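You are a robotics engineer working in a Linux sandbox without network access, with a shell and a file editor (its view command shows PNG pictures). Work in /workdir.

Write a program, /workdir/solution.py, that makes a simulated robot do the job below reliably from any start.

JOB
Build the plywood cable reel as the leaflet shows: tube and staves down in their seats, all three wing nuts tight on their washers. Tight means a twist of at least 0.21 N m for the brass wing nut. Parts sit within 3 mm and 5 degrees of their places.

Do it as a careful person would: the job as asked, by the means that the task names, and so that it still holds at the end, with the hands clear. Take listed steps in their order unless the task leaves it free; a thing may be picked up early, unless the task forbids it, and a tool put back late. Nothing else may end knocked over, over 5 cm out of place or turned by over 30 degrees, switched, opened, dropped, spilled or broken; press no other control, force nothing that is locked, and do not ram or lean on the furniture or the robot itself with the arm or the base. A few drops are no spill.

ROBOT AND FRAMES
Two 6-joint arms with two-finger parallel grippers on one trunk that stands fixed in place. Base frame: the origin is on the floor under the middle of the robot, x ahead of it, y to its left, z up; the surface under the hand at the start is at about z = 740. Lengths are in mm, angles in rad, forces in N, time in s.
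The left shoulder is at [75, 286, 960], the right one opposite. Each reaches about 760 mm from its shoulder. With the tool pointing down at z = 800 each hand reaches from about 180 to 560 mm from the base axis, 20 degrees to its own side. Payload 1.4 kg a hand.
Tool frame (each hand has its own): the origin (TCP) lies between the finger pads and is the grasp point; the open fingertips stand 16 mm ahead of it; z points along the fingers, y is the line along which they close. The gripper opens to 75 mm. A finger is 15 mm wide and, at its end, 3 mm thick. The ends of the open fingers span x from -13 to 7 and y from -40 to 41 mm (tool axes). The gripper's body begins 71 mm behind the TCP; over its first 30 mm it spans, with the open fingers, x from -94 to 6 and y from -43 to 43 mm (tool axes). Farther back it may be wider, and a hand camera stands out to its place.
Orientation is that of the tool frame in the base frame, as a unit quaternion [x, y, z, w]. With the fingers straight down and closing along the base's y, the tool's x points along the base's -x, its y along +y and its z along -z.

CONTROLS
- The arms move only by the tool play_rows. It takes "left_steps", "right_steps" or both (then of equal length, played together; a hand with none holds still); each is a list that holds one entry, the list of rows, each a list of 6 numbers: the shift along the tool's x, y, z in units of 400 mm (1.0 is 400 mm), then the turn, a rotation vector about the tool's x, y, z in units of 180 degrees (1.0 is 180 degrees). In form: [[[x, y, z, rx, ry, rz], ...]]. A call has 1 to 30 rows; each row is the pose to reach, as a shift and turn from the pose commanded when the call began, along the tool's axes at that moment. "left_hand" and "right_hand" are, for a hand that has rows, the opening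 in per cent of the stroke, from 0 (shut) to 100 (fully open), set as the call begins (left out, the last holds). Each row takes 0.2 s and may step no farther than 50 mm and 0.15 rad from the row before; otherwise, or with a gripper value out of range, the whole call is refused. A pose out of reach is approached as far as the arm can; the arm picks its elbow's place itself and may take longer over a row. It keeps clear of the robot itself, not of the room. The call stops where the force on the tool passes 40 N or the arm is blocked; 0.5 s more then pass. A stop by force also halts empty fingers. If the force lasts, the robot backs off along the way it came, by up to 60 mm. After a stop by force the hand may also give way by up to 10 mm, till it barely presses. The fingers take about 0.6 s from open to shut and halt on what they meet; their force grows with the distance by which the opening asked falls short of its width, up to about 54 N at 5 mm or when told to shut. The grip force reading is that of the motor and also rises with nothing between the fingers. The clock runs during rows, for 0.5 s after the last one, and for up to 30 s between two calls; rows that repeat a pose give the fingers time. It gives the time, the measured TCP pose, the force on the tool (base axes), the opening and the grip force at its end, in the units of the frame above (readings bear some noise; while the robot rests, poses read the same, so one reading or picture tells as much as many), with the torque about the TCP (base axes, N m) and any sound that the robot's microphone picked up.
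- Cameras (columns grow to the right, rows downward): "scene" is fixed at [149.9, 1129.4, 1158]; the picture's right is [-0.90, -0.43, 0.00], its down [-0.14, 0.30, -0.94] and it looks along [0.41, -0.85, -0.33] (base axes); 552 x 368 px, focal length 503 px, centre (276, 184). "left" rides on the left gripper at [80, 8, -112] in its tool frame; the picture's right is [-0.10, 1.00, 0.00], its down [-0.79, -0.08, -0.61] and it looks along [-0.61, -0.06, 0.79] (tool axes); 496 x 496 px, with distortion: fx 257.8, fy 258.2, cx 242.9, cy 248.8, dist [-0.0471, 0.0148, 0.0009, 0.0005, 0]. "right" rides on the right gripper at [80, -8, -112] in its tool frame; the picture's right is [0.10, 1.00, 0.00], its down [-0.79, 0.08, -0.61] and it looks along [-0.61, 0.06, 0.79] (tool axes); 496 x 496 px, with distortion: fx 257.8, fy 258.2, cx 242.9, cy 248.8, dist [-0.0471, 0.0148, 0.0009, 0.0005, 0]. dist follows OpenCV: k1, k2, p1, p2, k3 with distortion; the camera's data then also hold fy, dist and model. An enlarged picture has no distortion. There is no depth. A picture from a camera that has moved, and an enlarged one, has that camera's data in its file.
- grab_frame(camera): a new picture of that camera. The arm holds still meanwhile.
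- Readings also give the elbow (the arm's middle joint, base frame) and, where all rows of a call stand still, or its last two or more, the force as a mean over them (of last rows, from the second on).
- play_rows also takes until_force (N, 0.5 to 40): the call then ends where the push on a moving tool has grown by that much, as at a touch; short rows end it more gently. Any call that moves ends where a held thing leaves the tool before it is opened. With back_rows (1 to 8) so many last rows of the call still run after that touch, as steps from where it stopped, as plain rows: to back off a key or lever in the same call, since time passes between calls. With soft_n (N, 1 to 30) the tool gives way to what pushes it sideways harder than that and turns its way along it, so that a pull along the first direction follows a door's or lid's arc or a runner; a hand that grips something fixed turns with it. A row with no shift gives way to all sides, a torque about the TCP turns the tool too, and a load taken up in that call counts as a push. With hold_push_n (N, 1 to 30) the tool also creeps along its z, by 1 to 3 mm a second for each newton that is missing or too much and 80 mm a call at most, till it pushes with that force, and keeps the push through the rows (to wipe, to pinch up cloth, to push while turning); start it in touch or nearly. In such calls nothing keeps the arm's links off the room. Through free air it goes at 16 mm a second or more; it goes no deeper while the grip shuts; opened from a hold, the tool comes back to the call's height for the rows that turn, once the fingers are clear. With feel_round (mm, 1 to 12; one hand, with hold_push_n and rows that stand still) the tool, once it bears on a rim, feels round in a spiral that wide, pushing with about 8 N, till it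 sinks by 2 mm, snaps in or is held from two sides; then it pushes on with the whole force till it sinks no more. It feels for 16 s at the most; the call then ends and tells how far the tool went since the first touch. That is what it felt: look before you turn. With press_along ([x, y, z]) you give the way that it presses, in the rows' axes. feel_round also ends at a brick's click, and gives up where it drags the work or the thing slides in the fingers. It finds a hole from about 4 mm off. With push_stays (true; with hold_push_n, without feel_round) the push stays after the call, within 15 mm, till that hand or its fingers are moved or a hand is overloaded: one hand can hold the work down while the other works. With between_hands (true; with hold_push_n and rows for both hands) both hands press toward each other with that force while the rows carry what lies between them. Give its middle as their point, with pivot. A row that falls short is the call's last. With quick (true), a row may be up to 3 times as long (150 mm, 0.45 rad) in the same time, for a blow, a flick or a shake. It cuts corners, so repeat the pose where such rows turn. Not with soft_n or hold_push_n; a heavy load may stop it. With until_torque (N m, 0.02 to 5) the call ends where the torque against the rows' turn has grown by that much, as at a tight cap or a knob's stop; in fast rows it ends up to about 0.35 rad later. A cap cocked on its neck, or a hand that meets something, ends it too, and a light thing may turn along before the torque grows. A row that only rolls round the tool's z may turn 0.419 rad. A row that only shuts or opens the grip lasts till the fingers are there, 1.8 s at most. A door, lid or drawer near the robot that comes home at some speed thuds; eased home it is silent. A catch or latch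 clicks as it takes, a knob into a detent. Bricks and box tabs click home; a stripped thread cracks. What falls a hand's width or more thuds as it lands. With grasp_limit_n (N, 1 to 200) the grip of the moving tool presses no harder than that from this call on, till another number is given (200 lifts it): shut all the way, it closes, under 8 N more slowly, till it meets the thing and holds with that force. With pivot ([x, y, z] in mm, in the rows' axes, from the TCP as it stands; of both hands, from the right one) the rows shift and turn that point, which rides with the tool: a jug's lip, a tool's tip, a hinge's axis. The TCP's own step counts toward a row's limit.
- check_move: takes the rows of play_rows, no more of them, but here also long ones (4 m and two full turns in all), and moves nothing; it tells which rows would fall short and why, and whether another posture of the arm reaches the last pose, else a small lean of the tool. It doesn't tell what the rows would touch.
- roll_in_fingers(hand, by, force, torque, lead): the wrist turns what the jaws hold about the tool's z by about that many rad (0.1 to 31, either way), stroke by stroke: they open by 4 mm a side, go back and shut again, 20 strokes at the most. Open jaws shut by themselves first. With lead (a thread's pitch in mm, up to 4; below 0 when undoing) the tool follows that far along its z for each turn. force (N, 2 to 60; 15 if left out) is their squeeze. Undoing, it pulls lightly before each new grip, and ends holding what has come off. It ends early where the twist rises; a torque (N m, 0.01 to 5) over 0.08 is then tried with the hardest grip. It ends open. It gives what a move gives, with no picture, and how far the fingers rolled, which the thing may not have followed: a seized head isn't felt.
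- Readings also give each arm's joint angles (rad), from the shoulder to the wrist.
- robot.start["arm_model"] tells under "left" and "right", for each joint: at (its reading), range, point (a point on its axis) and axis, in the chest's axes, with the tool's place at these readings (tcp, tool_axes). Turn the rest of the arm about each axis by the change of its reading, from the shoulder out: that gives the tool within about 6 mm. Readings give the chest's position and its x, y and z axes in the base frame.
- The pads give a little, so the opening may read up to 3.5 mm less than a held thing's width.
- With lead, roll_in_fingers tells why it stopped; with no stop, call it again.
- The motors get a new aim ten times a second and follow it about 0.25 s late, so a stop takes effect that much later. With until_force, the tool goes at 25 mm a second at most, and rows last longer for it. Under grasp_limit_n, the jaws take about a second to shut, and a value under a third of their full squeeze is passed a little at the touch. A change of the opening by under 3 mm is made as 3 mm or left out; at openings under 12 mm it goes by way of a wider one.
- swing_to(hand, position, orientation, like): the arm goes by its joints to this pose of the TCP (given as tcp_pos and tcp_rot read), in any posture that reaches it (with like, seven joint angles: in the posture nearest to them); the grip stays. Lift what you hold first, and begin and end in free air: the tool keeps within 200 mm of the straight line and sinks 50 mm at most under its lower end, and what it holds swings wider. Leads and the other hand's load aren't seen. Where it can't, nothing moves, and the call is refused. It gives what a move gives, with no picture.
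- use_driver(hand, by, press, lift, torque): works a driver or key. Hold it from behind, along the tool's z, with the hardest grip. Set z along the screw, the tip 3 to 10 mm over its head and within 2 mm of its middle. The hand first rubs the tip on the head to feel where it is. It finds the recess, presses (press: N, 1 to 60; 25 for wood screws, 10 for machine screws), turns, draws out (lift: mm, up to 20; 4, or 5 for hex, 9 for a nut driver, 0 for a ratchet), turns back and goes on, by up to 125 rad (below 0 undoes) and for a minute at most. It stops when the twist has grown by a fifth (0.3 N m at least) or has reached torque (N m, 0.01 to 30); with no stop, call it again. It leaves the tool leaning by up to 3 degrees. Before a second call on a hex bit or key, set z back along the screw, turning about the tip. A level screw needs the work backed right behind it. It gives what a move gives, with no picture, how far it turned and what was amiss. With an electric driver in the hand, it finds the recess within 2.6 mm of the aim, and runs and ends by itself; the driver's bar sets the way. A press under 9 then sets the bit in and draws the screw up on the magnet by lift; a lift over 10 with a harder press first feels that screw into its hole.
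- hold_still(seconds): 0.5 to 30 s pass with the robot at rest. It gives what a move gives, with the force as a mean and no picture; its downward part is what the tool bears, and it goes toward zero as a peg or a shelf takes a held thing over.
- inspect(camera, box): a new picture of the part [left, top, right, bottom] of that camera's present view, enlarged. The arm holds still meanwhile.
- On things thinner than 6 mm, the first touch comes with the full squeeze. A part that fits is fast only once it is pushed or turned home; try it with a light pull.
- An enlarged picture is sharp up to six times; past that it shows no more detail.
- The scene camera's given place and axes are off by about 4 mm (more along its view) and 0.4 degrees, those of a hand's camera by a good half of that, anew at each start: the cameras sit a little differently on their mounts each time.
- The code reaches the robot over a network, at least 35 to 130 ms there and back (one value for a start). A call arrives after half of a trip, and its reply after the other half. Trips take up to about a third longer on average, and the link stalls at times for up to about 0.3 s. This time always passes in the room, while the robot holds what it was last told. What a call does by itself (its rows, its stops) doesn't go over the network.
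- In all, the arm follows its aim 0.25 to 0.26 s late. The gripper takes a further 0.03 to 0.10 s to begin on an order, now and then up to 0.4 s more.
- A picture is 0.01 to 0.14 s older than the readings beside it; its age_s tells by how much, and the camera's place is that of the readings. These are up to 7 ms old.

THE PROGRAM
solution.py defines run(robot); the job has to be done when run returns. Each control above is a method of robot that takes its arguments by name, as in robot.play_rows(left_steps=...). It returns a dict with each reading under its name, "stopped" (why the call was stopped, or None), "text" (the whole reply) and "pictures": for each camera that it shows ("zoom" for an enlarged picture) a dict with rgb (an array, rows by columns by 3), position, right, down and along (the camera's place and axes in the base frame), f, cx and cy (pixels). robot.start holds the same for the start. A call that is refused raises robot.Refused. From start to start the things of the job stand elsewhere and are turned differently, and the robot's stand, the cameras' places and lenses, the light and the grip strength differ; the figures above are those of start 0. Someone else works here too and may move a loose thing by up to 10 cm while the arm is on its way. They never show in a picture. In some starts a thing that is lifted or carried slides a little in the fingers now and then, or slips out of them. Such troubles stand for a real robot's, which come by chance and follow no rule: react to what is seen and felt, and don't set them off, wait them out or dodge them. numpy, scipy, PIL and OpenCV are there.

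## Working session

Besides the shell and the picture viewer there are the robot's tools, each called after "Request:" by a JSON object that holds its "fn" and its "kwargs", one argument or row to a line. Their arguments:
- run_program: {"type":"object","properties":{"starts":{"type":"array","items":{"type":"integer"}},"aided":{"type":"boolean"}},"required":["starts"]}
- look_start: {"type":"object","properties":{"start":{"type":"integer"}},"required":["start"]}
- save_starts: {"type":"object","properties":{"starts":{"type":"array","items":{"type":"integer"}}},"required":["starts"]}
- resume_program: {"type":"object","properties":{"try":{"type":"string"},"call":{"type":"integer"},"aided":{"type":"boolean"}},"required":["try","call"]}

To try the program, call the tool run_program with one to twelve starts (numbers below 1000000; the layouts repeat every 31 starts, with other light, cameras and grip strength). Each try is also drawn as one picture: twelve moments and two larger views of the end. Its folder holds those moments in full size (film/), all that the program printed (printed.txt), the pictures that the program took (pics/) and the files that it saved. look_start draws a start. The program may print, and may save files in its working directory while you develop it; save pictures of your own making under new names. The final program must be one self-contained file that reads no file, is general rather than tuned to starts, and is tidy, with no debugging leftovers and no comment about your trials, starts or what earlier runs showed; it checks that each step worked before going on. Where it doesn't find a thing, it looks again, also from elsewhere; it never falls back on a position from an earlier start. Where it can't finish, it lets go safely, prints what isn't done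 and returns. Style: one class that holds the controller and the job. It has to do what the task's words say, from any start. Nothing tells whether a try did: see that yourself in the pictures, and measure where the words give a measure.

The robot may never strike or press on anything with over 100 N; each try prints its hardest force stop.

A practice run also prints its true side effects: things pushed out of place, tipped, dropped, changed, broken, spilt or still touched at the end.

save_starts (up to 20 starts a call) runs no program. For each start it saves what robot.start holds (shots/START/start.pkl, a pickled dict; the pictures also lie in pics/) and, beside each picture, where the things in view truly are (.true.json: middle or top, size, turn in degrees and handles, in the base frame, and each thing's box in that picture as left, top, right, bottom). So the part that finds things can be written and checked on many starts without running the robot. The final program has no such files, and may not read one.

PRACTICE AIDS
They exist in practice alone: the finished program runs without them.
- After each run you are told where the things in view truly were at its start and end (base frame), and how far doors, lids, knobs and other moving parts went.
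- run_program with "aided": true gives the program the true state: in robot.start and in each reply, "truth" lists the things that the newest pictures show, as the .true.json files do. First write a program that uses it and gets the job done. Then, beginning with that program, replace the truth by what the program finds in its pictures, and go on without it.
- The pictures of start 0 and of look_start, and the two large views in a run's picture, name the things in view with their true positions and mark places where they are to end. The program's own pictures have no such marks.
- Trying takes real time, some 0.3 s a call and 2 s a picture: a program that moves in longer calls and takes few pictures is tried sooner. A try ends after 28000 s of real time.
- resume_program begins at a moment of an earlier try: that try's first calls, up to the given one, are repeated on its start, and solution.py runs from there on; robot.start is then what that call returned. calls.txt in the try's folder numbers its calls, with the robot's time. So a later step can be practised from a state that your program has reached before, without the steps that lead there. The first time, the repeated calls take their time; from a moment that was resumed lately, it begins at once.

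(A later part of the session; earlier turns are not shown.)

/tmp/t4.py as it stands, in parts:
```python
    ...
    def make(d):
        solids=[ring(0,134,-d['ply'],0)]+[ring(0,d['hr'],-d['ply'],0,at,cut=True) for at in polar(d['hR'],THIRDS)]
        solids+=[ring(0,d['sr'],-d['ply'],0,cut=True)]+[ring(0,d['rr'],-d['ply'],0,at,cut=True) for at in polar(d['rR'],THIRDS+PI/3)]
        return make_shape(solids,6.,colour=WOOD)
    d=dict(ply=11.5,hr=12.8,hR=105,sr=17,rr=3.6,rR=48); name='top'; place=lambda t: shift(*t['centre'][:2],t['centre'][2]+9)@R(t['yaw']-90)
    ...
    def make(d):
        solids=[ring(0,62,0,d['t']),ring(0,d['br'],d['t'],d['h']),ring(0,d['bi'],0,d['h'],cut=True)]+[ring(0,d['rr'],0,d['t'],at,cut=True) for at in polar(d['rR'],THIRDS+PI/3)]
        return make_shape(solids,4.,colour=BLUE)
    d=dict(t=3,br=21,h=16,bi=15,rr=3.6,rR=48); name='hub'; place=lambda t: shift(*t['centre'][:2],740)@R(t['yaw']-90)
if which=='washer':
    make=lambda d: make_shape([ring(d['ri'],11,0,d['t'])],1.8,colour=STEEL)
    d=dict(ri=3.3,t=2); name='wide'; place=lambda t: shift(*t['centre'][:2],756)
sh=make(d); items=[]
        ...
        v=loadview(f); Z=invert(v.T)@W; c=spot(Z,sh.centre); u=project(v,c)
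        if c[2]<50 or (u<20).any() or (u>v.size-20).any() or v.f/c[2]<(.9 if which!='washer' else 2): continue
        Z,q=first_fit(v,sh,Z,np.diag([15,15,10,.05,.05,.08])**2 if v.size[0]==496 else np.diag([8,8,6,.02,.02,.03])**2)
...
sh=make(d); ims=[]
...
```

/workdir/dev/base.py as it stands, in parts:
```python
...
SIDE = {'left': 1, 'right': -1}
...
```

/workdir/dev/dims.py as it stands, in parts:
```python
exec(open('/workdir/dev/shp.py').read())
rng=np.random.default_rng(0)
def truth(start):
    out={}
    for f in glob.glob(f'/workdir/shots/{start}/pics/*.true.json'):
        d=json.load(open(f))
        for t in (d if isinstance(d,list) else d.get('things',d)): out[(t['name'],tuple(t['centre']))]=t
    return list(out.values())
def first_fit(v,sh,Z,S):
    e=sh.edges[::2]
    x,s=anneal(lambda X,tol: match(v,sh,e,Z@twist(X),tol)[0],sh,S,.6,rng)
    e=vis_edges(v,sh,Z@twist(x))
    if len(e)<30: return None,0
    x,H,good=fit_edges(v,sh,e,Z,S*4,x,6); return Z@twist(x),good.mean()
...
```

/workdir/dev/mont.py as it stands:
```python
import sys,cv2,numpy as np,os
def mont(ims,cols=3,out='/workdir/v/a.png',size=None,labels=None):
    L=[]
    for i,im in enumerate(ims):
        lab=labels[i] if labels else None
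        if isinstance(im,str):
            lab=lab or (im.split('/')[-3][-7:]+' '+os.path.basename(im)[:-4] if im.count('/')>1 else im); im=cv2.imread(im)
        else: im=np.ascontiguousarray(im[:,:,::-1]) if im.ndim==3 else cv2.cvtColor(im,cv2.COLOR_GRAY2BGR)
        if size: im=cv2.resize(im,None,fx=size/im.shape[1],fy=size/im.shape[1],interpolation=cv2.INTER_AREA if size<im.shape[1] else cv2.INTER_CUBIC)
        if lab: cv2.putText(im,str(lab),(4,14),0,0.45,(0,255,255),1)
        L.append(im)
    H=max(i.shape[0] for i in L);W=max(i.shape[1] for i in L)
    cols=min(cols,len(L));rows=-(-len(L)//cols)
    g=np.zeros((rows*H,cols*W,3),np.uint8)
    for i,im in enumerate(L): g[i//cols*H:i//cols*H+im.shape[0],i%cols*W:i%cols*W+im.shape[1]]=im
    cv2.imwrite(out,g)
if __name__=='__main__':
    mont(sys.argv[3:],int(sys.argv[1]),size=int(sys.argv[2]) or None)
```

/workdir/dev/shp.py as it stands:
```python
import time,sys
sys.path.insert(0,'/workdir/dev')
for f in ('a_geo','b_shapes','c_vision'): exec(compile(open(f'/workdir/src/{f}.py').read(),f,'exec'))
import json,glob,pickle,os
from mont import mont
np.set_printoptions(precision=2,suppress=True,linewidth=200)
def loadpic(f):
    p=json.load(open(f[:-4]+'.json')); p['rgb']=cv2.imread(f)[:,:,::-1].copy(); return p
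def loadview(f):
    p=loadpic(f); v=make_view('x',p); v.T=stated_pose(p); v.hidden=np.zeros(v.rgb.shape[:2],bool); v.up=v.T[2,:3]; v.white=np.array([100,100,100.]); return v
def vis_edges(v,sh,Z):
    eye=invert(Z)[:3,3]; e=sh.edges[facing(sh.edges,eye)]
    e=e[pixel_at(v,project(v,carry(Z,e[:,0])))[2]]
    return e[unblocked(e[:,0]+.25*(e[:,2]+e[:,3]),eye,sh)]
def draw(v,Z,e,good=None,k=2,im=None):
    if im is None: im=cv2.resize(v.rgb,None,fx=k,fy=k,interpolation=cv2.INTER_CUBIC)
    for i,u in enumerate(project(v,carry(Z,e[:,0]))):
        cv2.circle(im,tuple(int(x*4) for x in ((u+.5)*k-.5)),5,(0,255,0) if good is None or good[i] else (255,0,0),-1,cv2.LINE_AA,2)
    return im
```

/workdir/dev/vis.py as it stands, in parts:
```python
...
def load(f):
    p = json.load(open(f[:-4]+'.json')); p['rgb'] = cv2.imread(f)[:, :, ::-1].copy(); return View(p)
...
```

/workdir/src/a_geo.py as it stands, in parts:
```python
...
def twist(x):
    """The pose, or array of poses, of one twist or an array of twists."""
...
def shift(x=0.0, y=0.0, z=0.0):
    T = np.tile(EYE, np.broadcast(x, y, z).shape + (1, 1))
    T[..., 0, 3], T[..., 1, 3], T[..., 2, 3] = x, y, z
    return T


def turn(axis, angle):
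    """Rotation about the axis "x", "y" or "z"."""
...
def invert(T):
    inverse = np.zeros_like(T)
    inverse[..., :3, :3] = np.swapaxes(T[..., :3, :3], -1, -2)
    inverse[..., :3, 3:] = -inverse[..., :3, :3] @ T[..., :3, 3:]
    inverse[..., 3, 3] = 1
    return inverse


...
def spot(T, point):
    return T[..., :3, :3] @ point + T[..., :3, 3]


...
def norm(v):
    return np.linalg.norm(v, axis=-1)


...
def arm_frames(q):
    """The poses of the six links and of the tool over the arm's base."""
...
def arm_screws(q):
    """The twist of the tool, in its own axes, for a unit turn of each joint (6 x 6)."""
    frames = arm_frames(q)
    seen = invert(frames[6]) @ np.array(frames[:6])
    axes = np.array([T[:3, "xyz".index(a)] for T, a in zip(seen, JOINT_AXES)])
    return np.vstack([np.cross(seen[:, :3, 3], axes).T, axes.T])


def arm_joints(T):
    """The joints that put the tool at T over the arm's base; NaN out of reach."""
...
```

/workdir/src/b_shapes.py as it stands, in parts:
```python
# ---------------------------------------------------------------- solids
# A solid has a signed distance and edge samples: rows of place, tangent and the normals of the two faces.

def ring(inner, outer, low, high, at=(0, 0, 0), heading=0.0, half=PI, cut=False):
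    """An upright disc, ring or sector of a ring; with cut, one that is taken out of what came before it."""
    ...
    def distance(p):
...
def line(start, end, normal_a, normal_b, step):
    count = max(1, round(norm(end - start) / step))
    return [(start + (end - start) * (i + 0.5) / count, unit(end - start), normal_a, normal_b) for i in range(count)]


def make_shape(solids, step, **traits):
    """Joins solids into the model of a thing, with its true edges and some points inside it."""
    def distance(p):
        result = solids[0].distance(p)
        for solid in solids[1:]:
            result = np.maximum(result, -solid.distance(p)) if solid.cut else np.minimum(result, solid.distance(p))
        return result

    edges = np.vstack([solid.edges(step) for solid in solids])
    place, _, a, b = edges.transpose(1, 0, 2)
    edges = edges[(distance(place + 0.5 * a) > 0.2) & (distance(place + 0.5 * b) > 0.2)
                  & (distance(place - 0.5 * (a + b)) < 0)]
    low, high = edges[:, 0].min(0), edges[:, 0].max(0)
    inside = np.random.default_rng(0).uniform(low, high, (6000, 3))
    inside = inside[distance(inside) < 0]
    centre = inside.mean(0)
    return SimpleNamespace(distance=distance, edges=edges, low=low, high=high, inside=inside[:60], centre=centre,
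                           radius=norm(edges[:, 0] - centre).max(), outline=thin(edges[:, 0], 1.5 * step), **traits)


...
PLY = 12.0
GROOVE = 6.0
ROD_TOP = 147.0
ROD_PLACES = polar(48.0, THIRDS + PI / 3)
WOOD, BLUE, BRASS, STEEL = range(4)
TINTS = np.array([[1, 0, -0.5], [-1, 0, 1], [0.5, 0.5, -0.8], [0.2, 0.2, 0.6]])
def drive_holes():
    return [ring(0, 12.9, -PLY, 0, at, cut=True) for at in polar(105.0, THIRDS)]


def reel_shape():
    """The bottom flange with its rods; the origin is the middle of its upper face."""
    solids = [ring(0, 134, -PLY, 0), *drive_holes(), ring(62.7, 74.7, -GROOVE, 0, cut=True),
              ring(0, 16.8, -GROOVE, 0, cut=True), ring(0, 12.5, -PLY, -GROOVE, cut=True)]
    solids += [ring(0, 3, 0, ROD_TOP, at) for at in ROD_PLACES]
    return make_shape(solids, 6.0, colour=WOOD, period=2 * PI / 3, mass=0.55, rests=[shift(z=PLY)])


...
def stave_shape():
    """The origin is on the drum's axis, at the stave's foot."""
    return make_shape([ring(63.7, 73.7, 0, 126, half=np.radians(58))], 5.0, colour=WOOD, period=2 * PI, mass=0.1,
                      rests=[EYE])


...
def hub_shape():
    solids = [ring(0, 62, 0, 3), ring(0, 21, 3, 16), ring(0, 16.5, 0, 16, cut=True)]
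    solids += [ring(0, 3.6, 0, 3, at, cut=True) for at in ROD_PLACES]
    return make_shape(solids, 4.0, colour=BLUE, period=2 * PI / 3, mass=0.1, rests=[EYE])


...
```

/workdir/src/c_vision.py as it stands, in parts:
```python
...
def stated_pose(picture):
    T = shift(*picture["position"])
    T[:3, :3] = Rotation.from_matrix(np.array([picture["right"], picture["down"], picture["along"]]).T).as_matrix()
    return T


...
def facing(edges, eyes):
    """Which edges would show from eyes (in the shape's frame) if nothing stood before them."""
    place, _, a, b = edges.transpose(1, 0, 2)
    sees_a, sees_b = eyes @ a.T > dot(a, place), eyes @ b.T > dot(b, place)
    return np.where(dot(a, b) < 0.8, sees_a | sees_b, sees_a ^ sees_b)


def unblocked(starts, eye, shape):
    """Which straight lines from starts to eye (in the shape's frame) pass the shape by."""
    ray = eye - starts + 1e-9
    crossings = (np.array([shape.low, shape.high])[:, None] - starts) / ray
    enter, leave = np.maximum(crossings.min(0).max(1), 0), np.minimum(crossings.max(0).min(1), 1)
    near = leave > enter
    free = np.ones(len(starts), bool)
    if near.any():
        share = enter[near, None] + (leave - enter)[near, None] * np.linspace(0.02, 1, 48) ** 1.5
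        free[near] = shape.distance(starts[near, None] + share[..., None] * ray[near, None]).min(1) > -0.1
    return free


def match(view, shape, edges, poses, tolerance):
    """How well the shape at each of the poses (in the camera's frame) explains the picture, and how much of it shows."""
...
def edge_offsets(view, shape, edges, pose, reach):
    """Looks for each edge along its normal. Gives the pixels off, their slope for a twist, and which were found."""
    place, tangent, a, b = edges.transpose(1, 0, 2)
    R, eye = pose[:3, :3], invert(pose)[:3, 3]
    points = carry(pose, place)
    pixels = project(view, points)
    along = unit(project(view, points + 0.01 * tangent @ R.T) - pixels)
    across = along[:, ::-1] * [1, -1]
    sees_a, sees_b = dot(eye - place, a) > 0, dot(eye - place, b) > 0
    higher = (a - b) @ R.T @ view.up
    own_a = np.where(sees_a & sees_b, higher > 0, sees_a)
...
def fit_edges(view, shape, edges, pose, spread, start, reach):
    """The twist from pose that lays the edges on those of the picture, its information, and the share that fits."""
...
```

View /workdir/v/a.png

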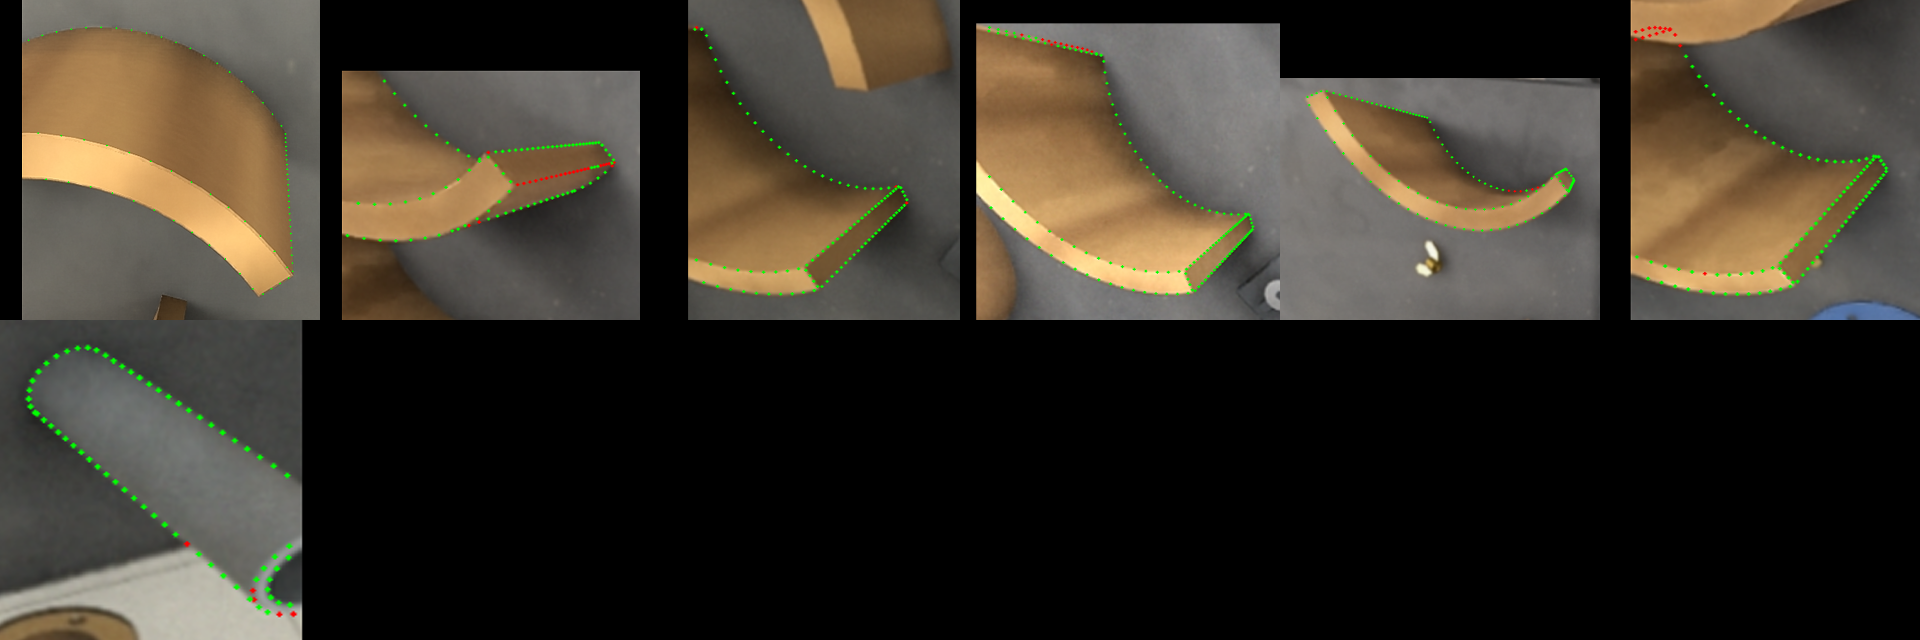

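```bash
cd /workdir; cat > /tmp/t5.py <<'EOF'
exec(open('/workdir/dev/dims.py').read())
ims=[]
for name,r,n in (('top',150,4),('hub',75,4),('hardware',100,4)):
    c=[]
    for f in glob.glob('runs/*/pics/*.png')+glob.glob('shots/*/pics/*.png'):
        s=int(f.split('/')[1].split('start')[-1]); p=json.load(open(f[:-4]+'.json')); T=stated_pose(p)
        for t in [t for t in TR.setdefault(s,None) or TR.__setitem__(s,truth(s)) or TR[s] if t['name'].startswith(name)] if 'TR' in globals() or not globals().__setitem__('TR',{}) else []:
            q=spot(invert(T),np.array(t['centre'])); u=q[:2]/q[2]*p['f']+[p['cx'],p['cy']]; hand=p['f']<260 or abs(p['position'][1])<590
            rr=r*p['f']/q[2]
            if q[2]>50 and u[0]>.6*rr and u[1]>.5*rr and u[0]<(496 if hand else 552)-.6*rr and u[1]<(496 if hand else 368)-.5*rr and not(p['f']<260 and u[1]>230): c.append((rr,f,u))
    for rr,f,u in sorted(c,key=lambda a:-a[0])[:n]:
        im=cv2.imread(f)[:,:,::-1]; ims.append(cv2.warpAffine(im,np.array([[1,0,rr-u[0]],[0,1,rr-u[1]]])*200/rr,(400,400),flags=cv2.INTER_CUBIC)); print(name,f,rr)
mont(ims,4)
EOF
python3 /tmp/t5.py
```

```text
top runs/006_start8/pics/048_zoom.png 135.00148881276476
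top runs/006_start8/pics/052_zoom.png 130.30848442702055
top runs/006_start8/pics/015_zoom.png 128.30967983989154
top runs/006_start6/pics/036_zoom.png 128.03698530614744
hub runs/003_start4/pics/008_zoom.png 171.13407857809221
hub runs/006_start20/pics/041_zoom.png 119.29800939856284
hub runs/006_start6/pics/055_zoom.png 113.307331736251
hub runs/006_start6/pics/008_zoom.png 101.0687969437577
hardware runs/005_start10/pics/005_zoom.png 288.67594674957337
hardware runs/005_start5/pics/005_zoom.png 287.88757000149957
hardware runs/003_start4/pics/007_zoom.png 209.63542440404098
hardware runs/006_start6/pics/055_zoom.png 182.32057626559035
```

View /workdir/v/a.png

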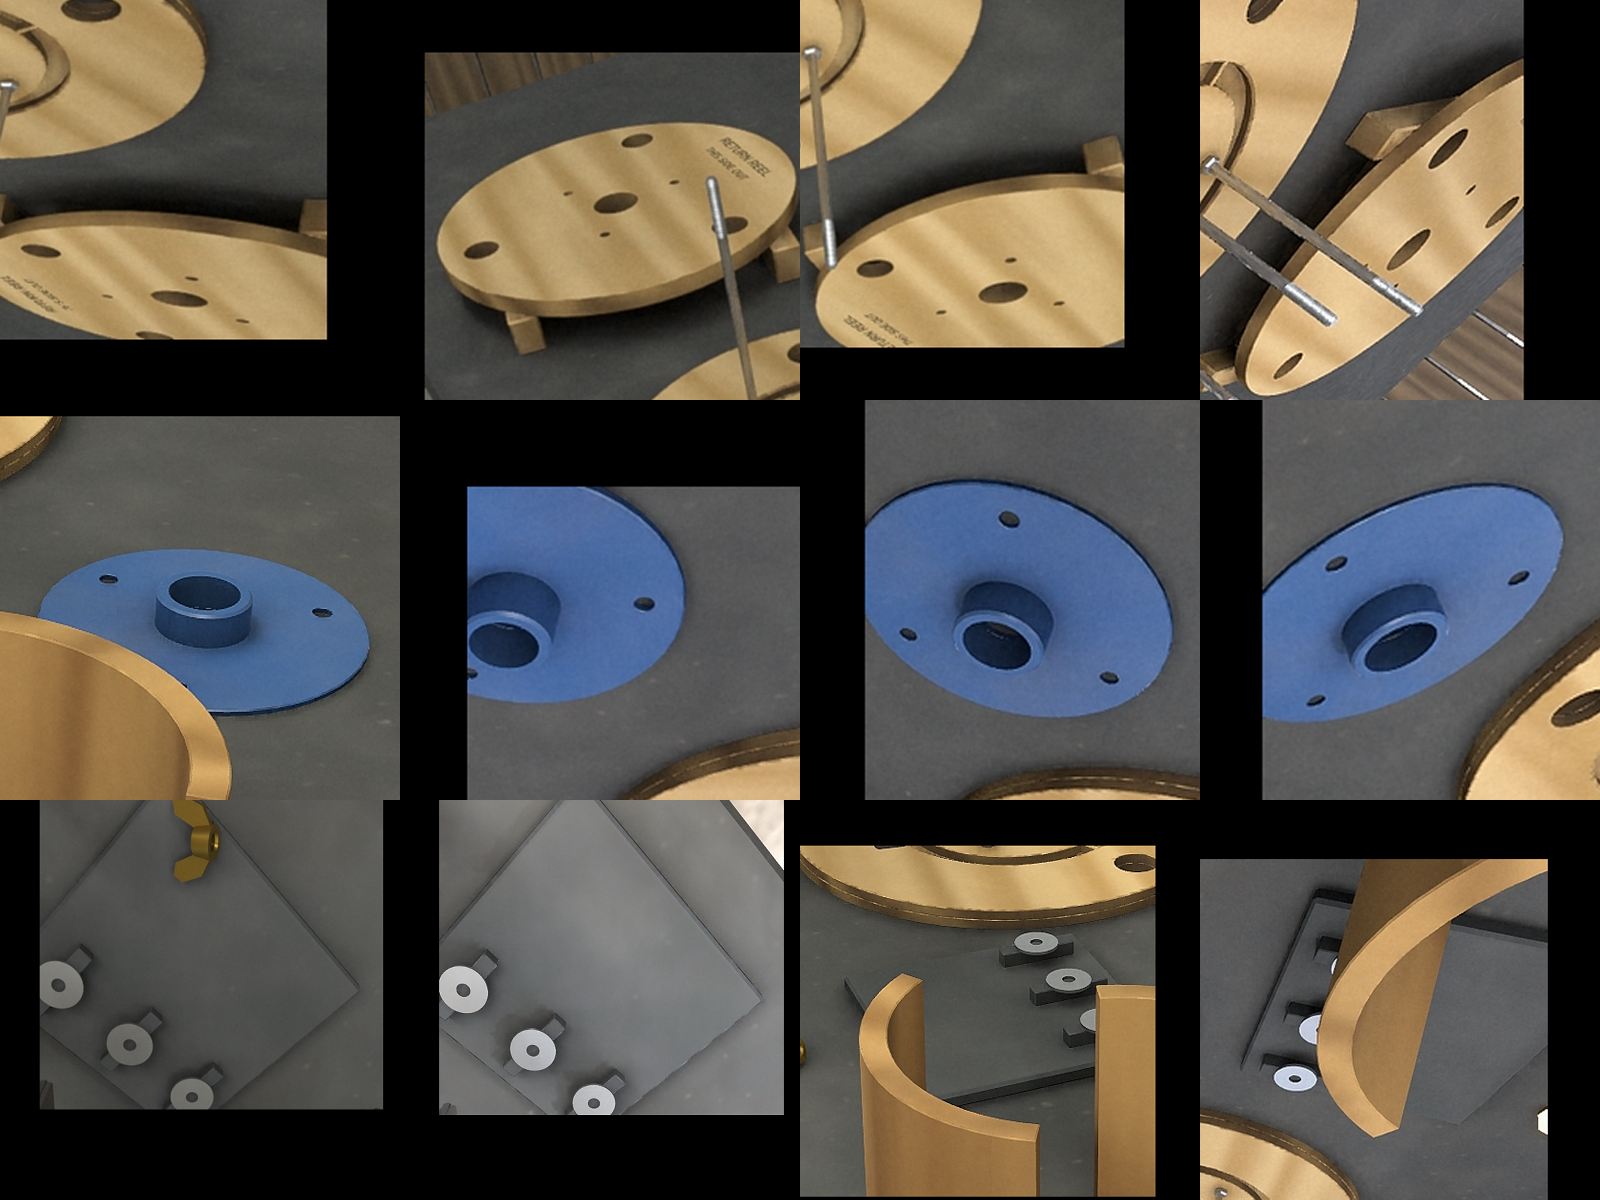

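```bash
cd /workdir; sed -i "s/for run in \['005_start4'.*/for run in ['003_start4','006_start6','006_start8','006_start20','005_start5','005_start10']:/; s/br=21,h=16,bi=15/br=17.5,h=16,bi=13/; s/t=3,br/t=2.3,br/; s/(.9 if which!='washer' else 2)/(.75 if which=='top' else 1.1 if which!='washer' else 2)/" /tmp/t4.py
sed -i "s/        Z,q=first_fit(\(.*\))$/        if not(v.f<260 and u[1]>250): Z,q=max((first_fit(v,sh,Z@turn('z',a),np.diag([15,15,10,.05,.05,.12])**2) for a in ((0,PI\/3) if which in('top','hub') else (0,))),key=lambda a:a[1])\n        else: q=0/" /tmp/t4.py
for w in top hub washer; do python3 /tmp/t4.py $w 2>&1 | sed 's/np.float64//g' | tail -2; done; python3 -c "
import cv2,numpy as np
ims=[cv2.imread(f'v/{w}.png') for w in 'top hub washer'.split()]
ims=[np.pad(i,((0,0),(0,1920-i.shape[1]),(0,0))) for i in ims if i is not None]
cv2.imwrite('v/a.png',np.vstack(ims))"
```

```text
13
{'ply': ((11.53), (0.04)), 'hr': ((12.47), (0.14)), 'hR': ((103.78), (0.19)), 'sr': ((16.36), (0.07)), 'rr': ((3.89), (0.19)), 'rR': ((48.41), (0.3))}
12
{'t': ((0.21), (1.83)), 'br': ((16.99), (0.05)), 'h': ((14.36), (0.14)), 'bi': ((13.33), (0.07)), 'rr': ((3.44), (1.83)), 'rR': ((48.11), (1.83))}
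9
{'ri': ((3.09), (1.83)), 't': ((0.07), (1.83))}
```

View /workdir/v/a.png

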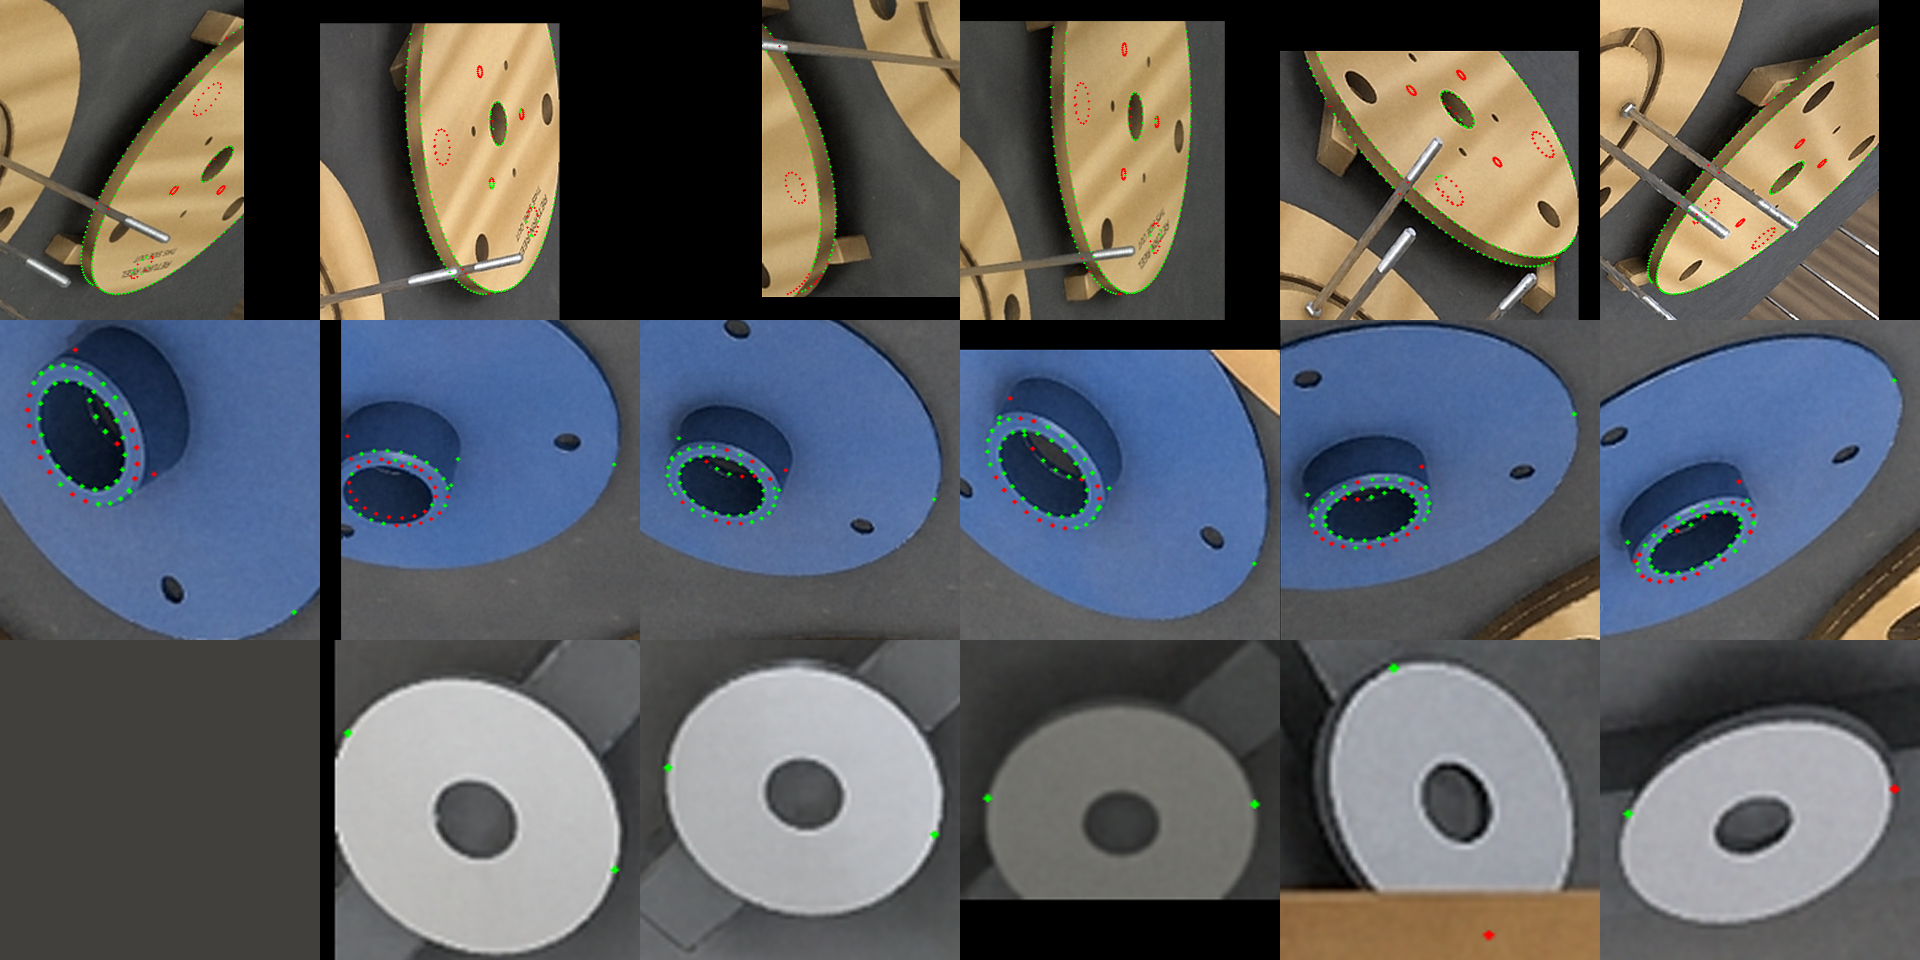

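```bash
cd /workdir; python3 - <<'EOF'
import re
p='src/b_shapes.py'; s=open(p).read()
s=s.replace('''# A solid has a signed distance and edge samples: rows of place, tangent and the normals of the two faces.
''','''# A solid has a signed distance and edge samples: rows of place, tangent and the normals of the two faces.
# A shape's edges have a fifth row, with the widths of those faces.
''')
s=s.replace('''    low, high = edges[:, 0].min(0), edges[:, 0].max(0)
''','''    place, _, a, b = edges.transpose(1, 0, 2)
    depths = np.arange(0.5, 30, 0.5)[:, None, None]
    widths = [np.cumprod(distance(place - 0.3 * own - depths * other) < 0, 0).sum(0) * 0.5 for own, other in ((a, b), (b, a))]
    edges = np.concatenate([edges, np.c_[widths[0], widths[1], np.zeros(len(edges))][:, None]], 1)
    low, high = place.min(0), place.max(0)
''')
s=s.replace('''ring(62.7, 74.7, -GROOVE, 0, cut=True),
              ring(0, 16.8, -GROOVE, 0, cut=True), ring(0, 12.5, -PLY, -GROOVE, cut=True)]
    solids += [ring(0, 3, 0, ROD_TOP, at) for at in ROD_PLACES]''','''ring(62.85, 75.05, -GROOVE, 0, cut=True),
              ring(0, 17.2, -GROOVE, 0, cut=True), ring(0, 13.3, -PLY, -GROOVE, cut=True)]
    solids += [ring(0, 2.85, 0, ROD_TOP - 0.4, at) for at in ROD_PLACES]''')
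s=s.replace('ring(0, 12.9, -PLY','ring(0, 12.75, -PLY').replace('ring(63.7, 73.7, 0, 126, half=np.radians(58))','ring(64, 74, 0, 126, half=np.radians(57.8))')
s=s.replace('ring(0, 62, 0, 3), ring(0, 21, 3, 16), ring(0, 16.5, 0, 16, cut=True)','ring(0, 62, 0, HUB_PLATE), ring(0, 17, HUB_PLATE, 16), ring(0, 13.3, 0, 16, cut=True)').replace('ring(0, 3.6, 0, 3, at','ring(0, 3.5, 0, HUB_PLATE, at')
s=s.replace('ROD_TOP = 147.0\n','ROD_TOP = 147.0\nHUB_PLATE = 2.0\n')
open(p,'w').write(s)
p='src/c_vision.py'; s=open(p).read()
s=s.replace('place, _, a, b = edges.transpose(1, 0, 2)','place, _, a, b, _ = edges.transpose(1, 0, 2)').replace('place, tangent, a, b = edges.transpose(1, 0, 2)','place, tangent, a, b, _ = edges.transpose(1, 0, 2)')
s=s.replace('''def unblocked(''','''def distinct(view, edges, pose):
    """Which edges are not the faint lower edge of a side that shows as a mere line."""
    place, _, a, b, widths = edges.transpose(1, 0, 2)
    sight = invert(pose)[:3, 3] - place
    strips = widths[:, :2] * np.c_[dot(sight, a), dot(sight, b)] * view.f / dot(sight, sight)[:, None]
    lower = np.minimum(a @ pose[:3, :3].T @ view.up, b @ pose[:3, :3].T @ view.up) < -0.7
    return ~lower | (strips.max(1) > np.maximum(4.0, 2.2 * view.f / norm(sight)))


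def unblocked(''')
open(p,'w').write(s)
p='dev/shp.py'; s=open(p).read()
s=s.replace("e=sh.edges[facing(sh.edges,eye)]","e=sh.edges[facing(sh.edges,eye)&distinct(v,sh.edges,Z)]")
open(p,'w').write(s)
p='dev/dims.py'; s=open(p).read()
s=s.replace('''    e=vis_edges(v,sh,Z@twist(x))
''','''    if getattr(sh,'scan',0):
        Z=Z@twist(x); e=vis_edges(v,sh,Z); x,H,good=fit_edges(v,sh,e,Z,S,np.zeros(6),6); Z=Z@twist(x)
        Zs=Z@turn('z',np.radians(np.arange(120))); Z=Zs[match(v,sh,sh.edges,Zs,1.5)[0].argmax()]; x=np.zeros(6)
    e=vis_edges(v,sh,Z@twist(x))
''')
open(p,'w').write(s)
EOF
sed -i "s/6.,colour=WOOD)/6.,colour=WOOD,scan=1)/; s/4.,colour=BLUE)/4.,colour=BLUE,scan=1)/; s/d=dict(ri=3.3,t=2)/d=dict(ri=3.3)/; s/0,d\['t'\])\],1.8/0,2)],1.8/" /tmp/t4.py
for w in top hub washer; do python3 /tmp/t4.py $w 2>&1 | sed 's/np.float64//g' | tail -2; done; python3 -c "
import cv2,numpy as np
ims=[cv2.imread(f'v/{w}.png') for w in 'top hub'.split()]
ims=[np.pad(i,((0,0),(0,1920-i.shape[1]),(0,0))) for i in ims if i is not None]
cv2.imwrite('v/a.png',np.vstack(ims))"
```

```text
12
{'ply': ((11.56), (0.04)), 'hr': ((12.53), (0.05)), 'hR': ((104.9), (0.08)), 'sr': ((16.37), (0.07)), 'rr': ((3.61), (0.05)), 'rR': ((47.68), (0.07))}
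13
{'t': ((2.05), (0.11)), 'br': ((16.99), (0.04)), 'h': ((16.0), (0.11)), 'bi': ((13.29), (0.03)), 'rr': ((3.44), (0.02)), 'rR': ((48.14), (0.04))}
9
{'ri': ((3.11), (0.02))}
```

View /workdir/v/a.png

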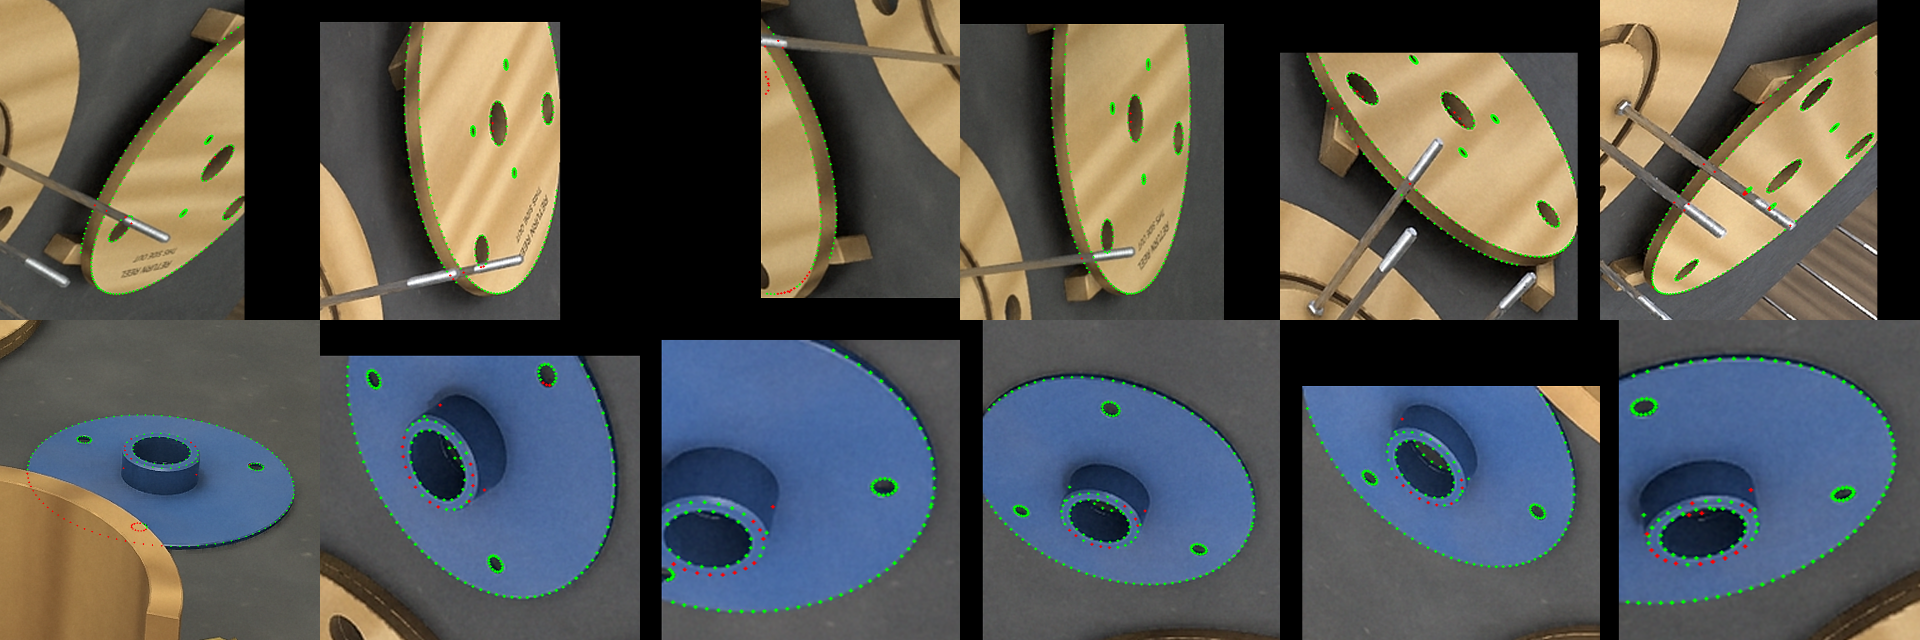

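```bash
cd /workdir; cat > /tmp/t6.py <<'EOF'
exec(open('/workdir/dev/shp.py').read())
def readq(r,h):
    s=SIDE[h]; q=np.delete(np.array(r[h+'_joint angles']),2)
    return (q-[0,0,PI/2,0,PI/2,0])*[-s,1,1,1,s,-s]
np.set_printoptions(precision=3)
for run in ('008_start4','006_start2','006_start8'):
  L=pickle.load(open(f'/workdir/runs/{run}/log.pkl','rb'))
  for h in SIDE:
    A=[];Bq=[]
    for e in L:
        if e['name']!='play_rows': continue
        r=e['r']; q=readq(r,h); qc=arm_joints(invert(shift(60,300*SIDE[h],960))@e['cmd'][h]); R=arm_frames(q)[6][:3,:3]
        w=np.r_[R.T@r[h+'_ft_force']/1000,R.T@r[h+'_ft_torque']]
        A.append(-arm_screws(q).T@w); Bq.append(qc-q)
    A=np.array(A);Bq=np.array(Bq); k=(A*Bq).sum(0)/(Bq*Bq).sum(0)
    print(run,h,k,(A-k*Bq).std(0),(A-k*Bq).mean(0))
EOF
python3 /tmp/t6.py
```

```text
008_start4 left [ 61.612 -21.61   98.865  19.55    9.275   6.448] [0.277 0.872 0.685 1.09  0.16  0.056] [-0.045  0.174  0.367  0.212  0.054  0.003]
008_start4 right [  20.659  -90.181  274.82  -129.338   36.145   11.948] [0.11  0.117 0.452 0.315 0.138 0.089] [ 0.007  0.044  0.673 -0.168 -0.029  0.01 ]
006_start2 left [ 35.585 -14.617  89.917 -23.217   5.983   3.33 ] [0.698 0.421 0.392 0.626 0.152 0.161] [ 0.267  0.108  0.187 -0.19  -0.105 -0.014]
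006_start2 right [  7.319 -34.473 111.271 -61.352  -6.327   5.569] [0.841 0.486 0.57  0.973 0.222 0.184] [-0.13   0.058  0.083 -0.015  0.033  0.008]
006_start8 left [ 37.628 -33.589  87.208 -21.965  -0.64    7.5  ] [0.4   0.356 0.662 0.829 0.142 0.13 ] [ 0.093  0.002 -0.094 -0.309  0.052  0.017]
006_start8 right [ 22.01  -35.714  99.662 -24.554  -8.899   2.325] [0.27  0.565 0.621 0.814 0.145 0.127] [ 0.012 -0.073 -0.192 -0.303  0.066 -0.01 ]
```

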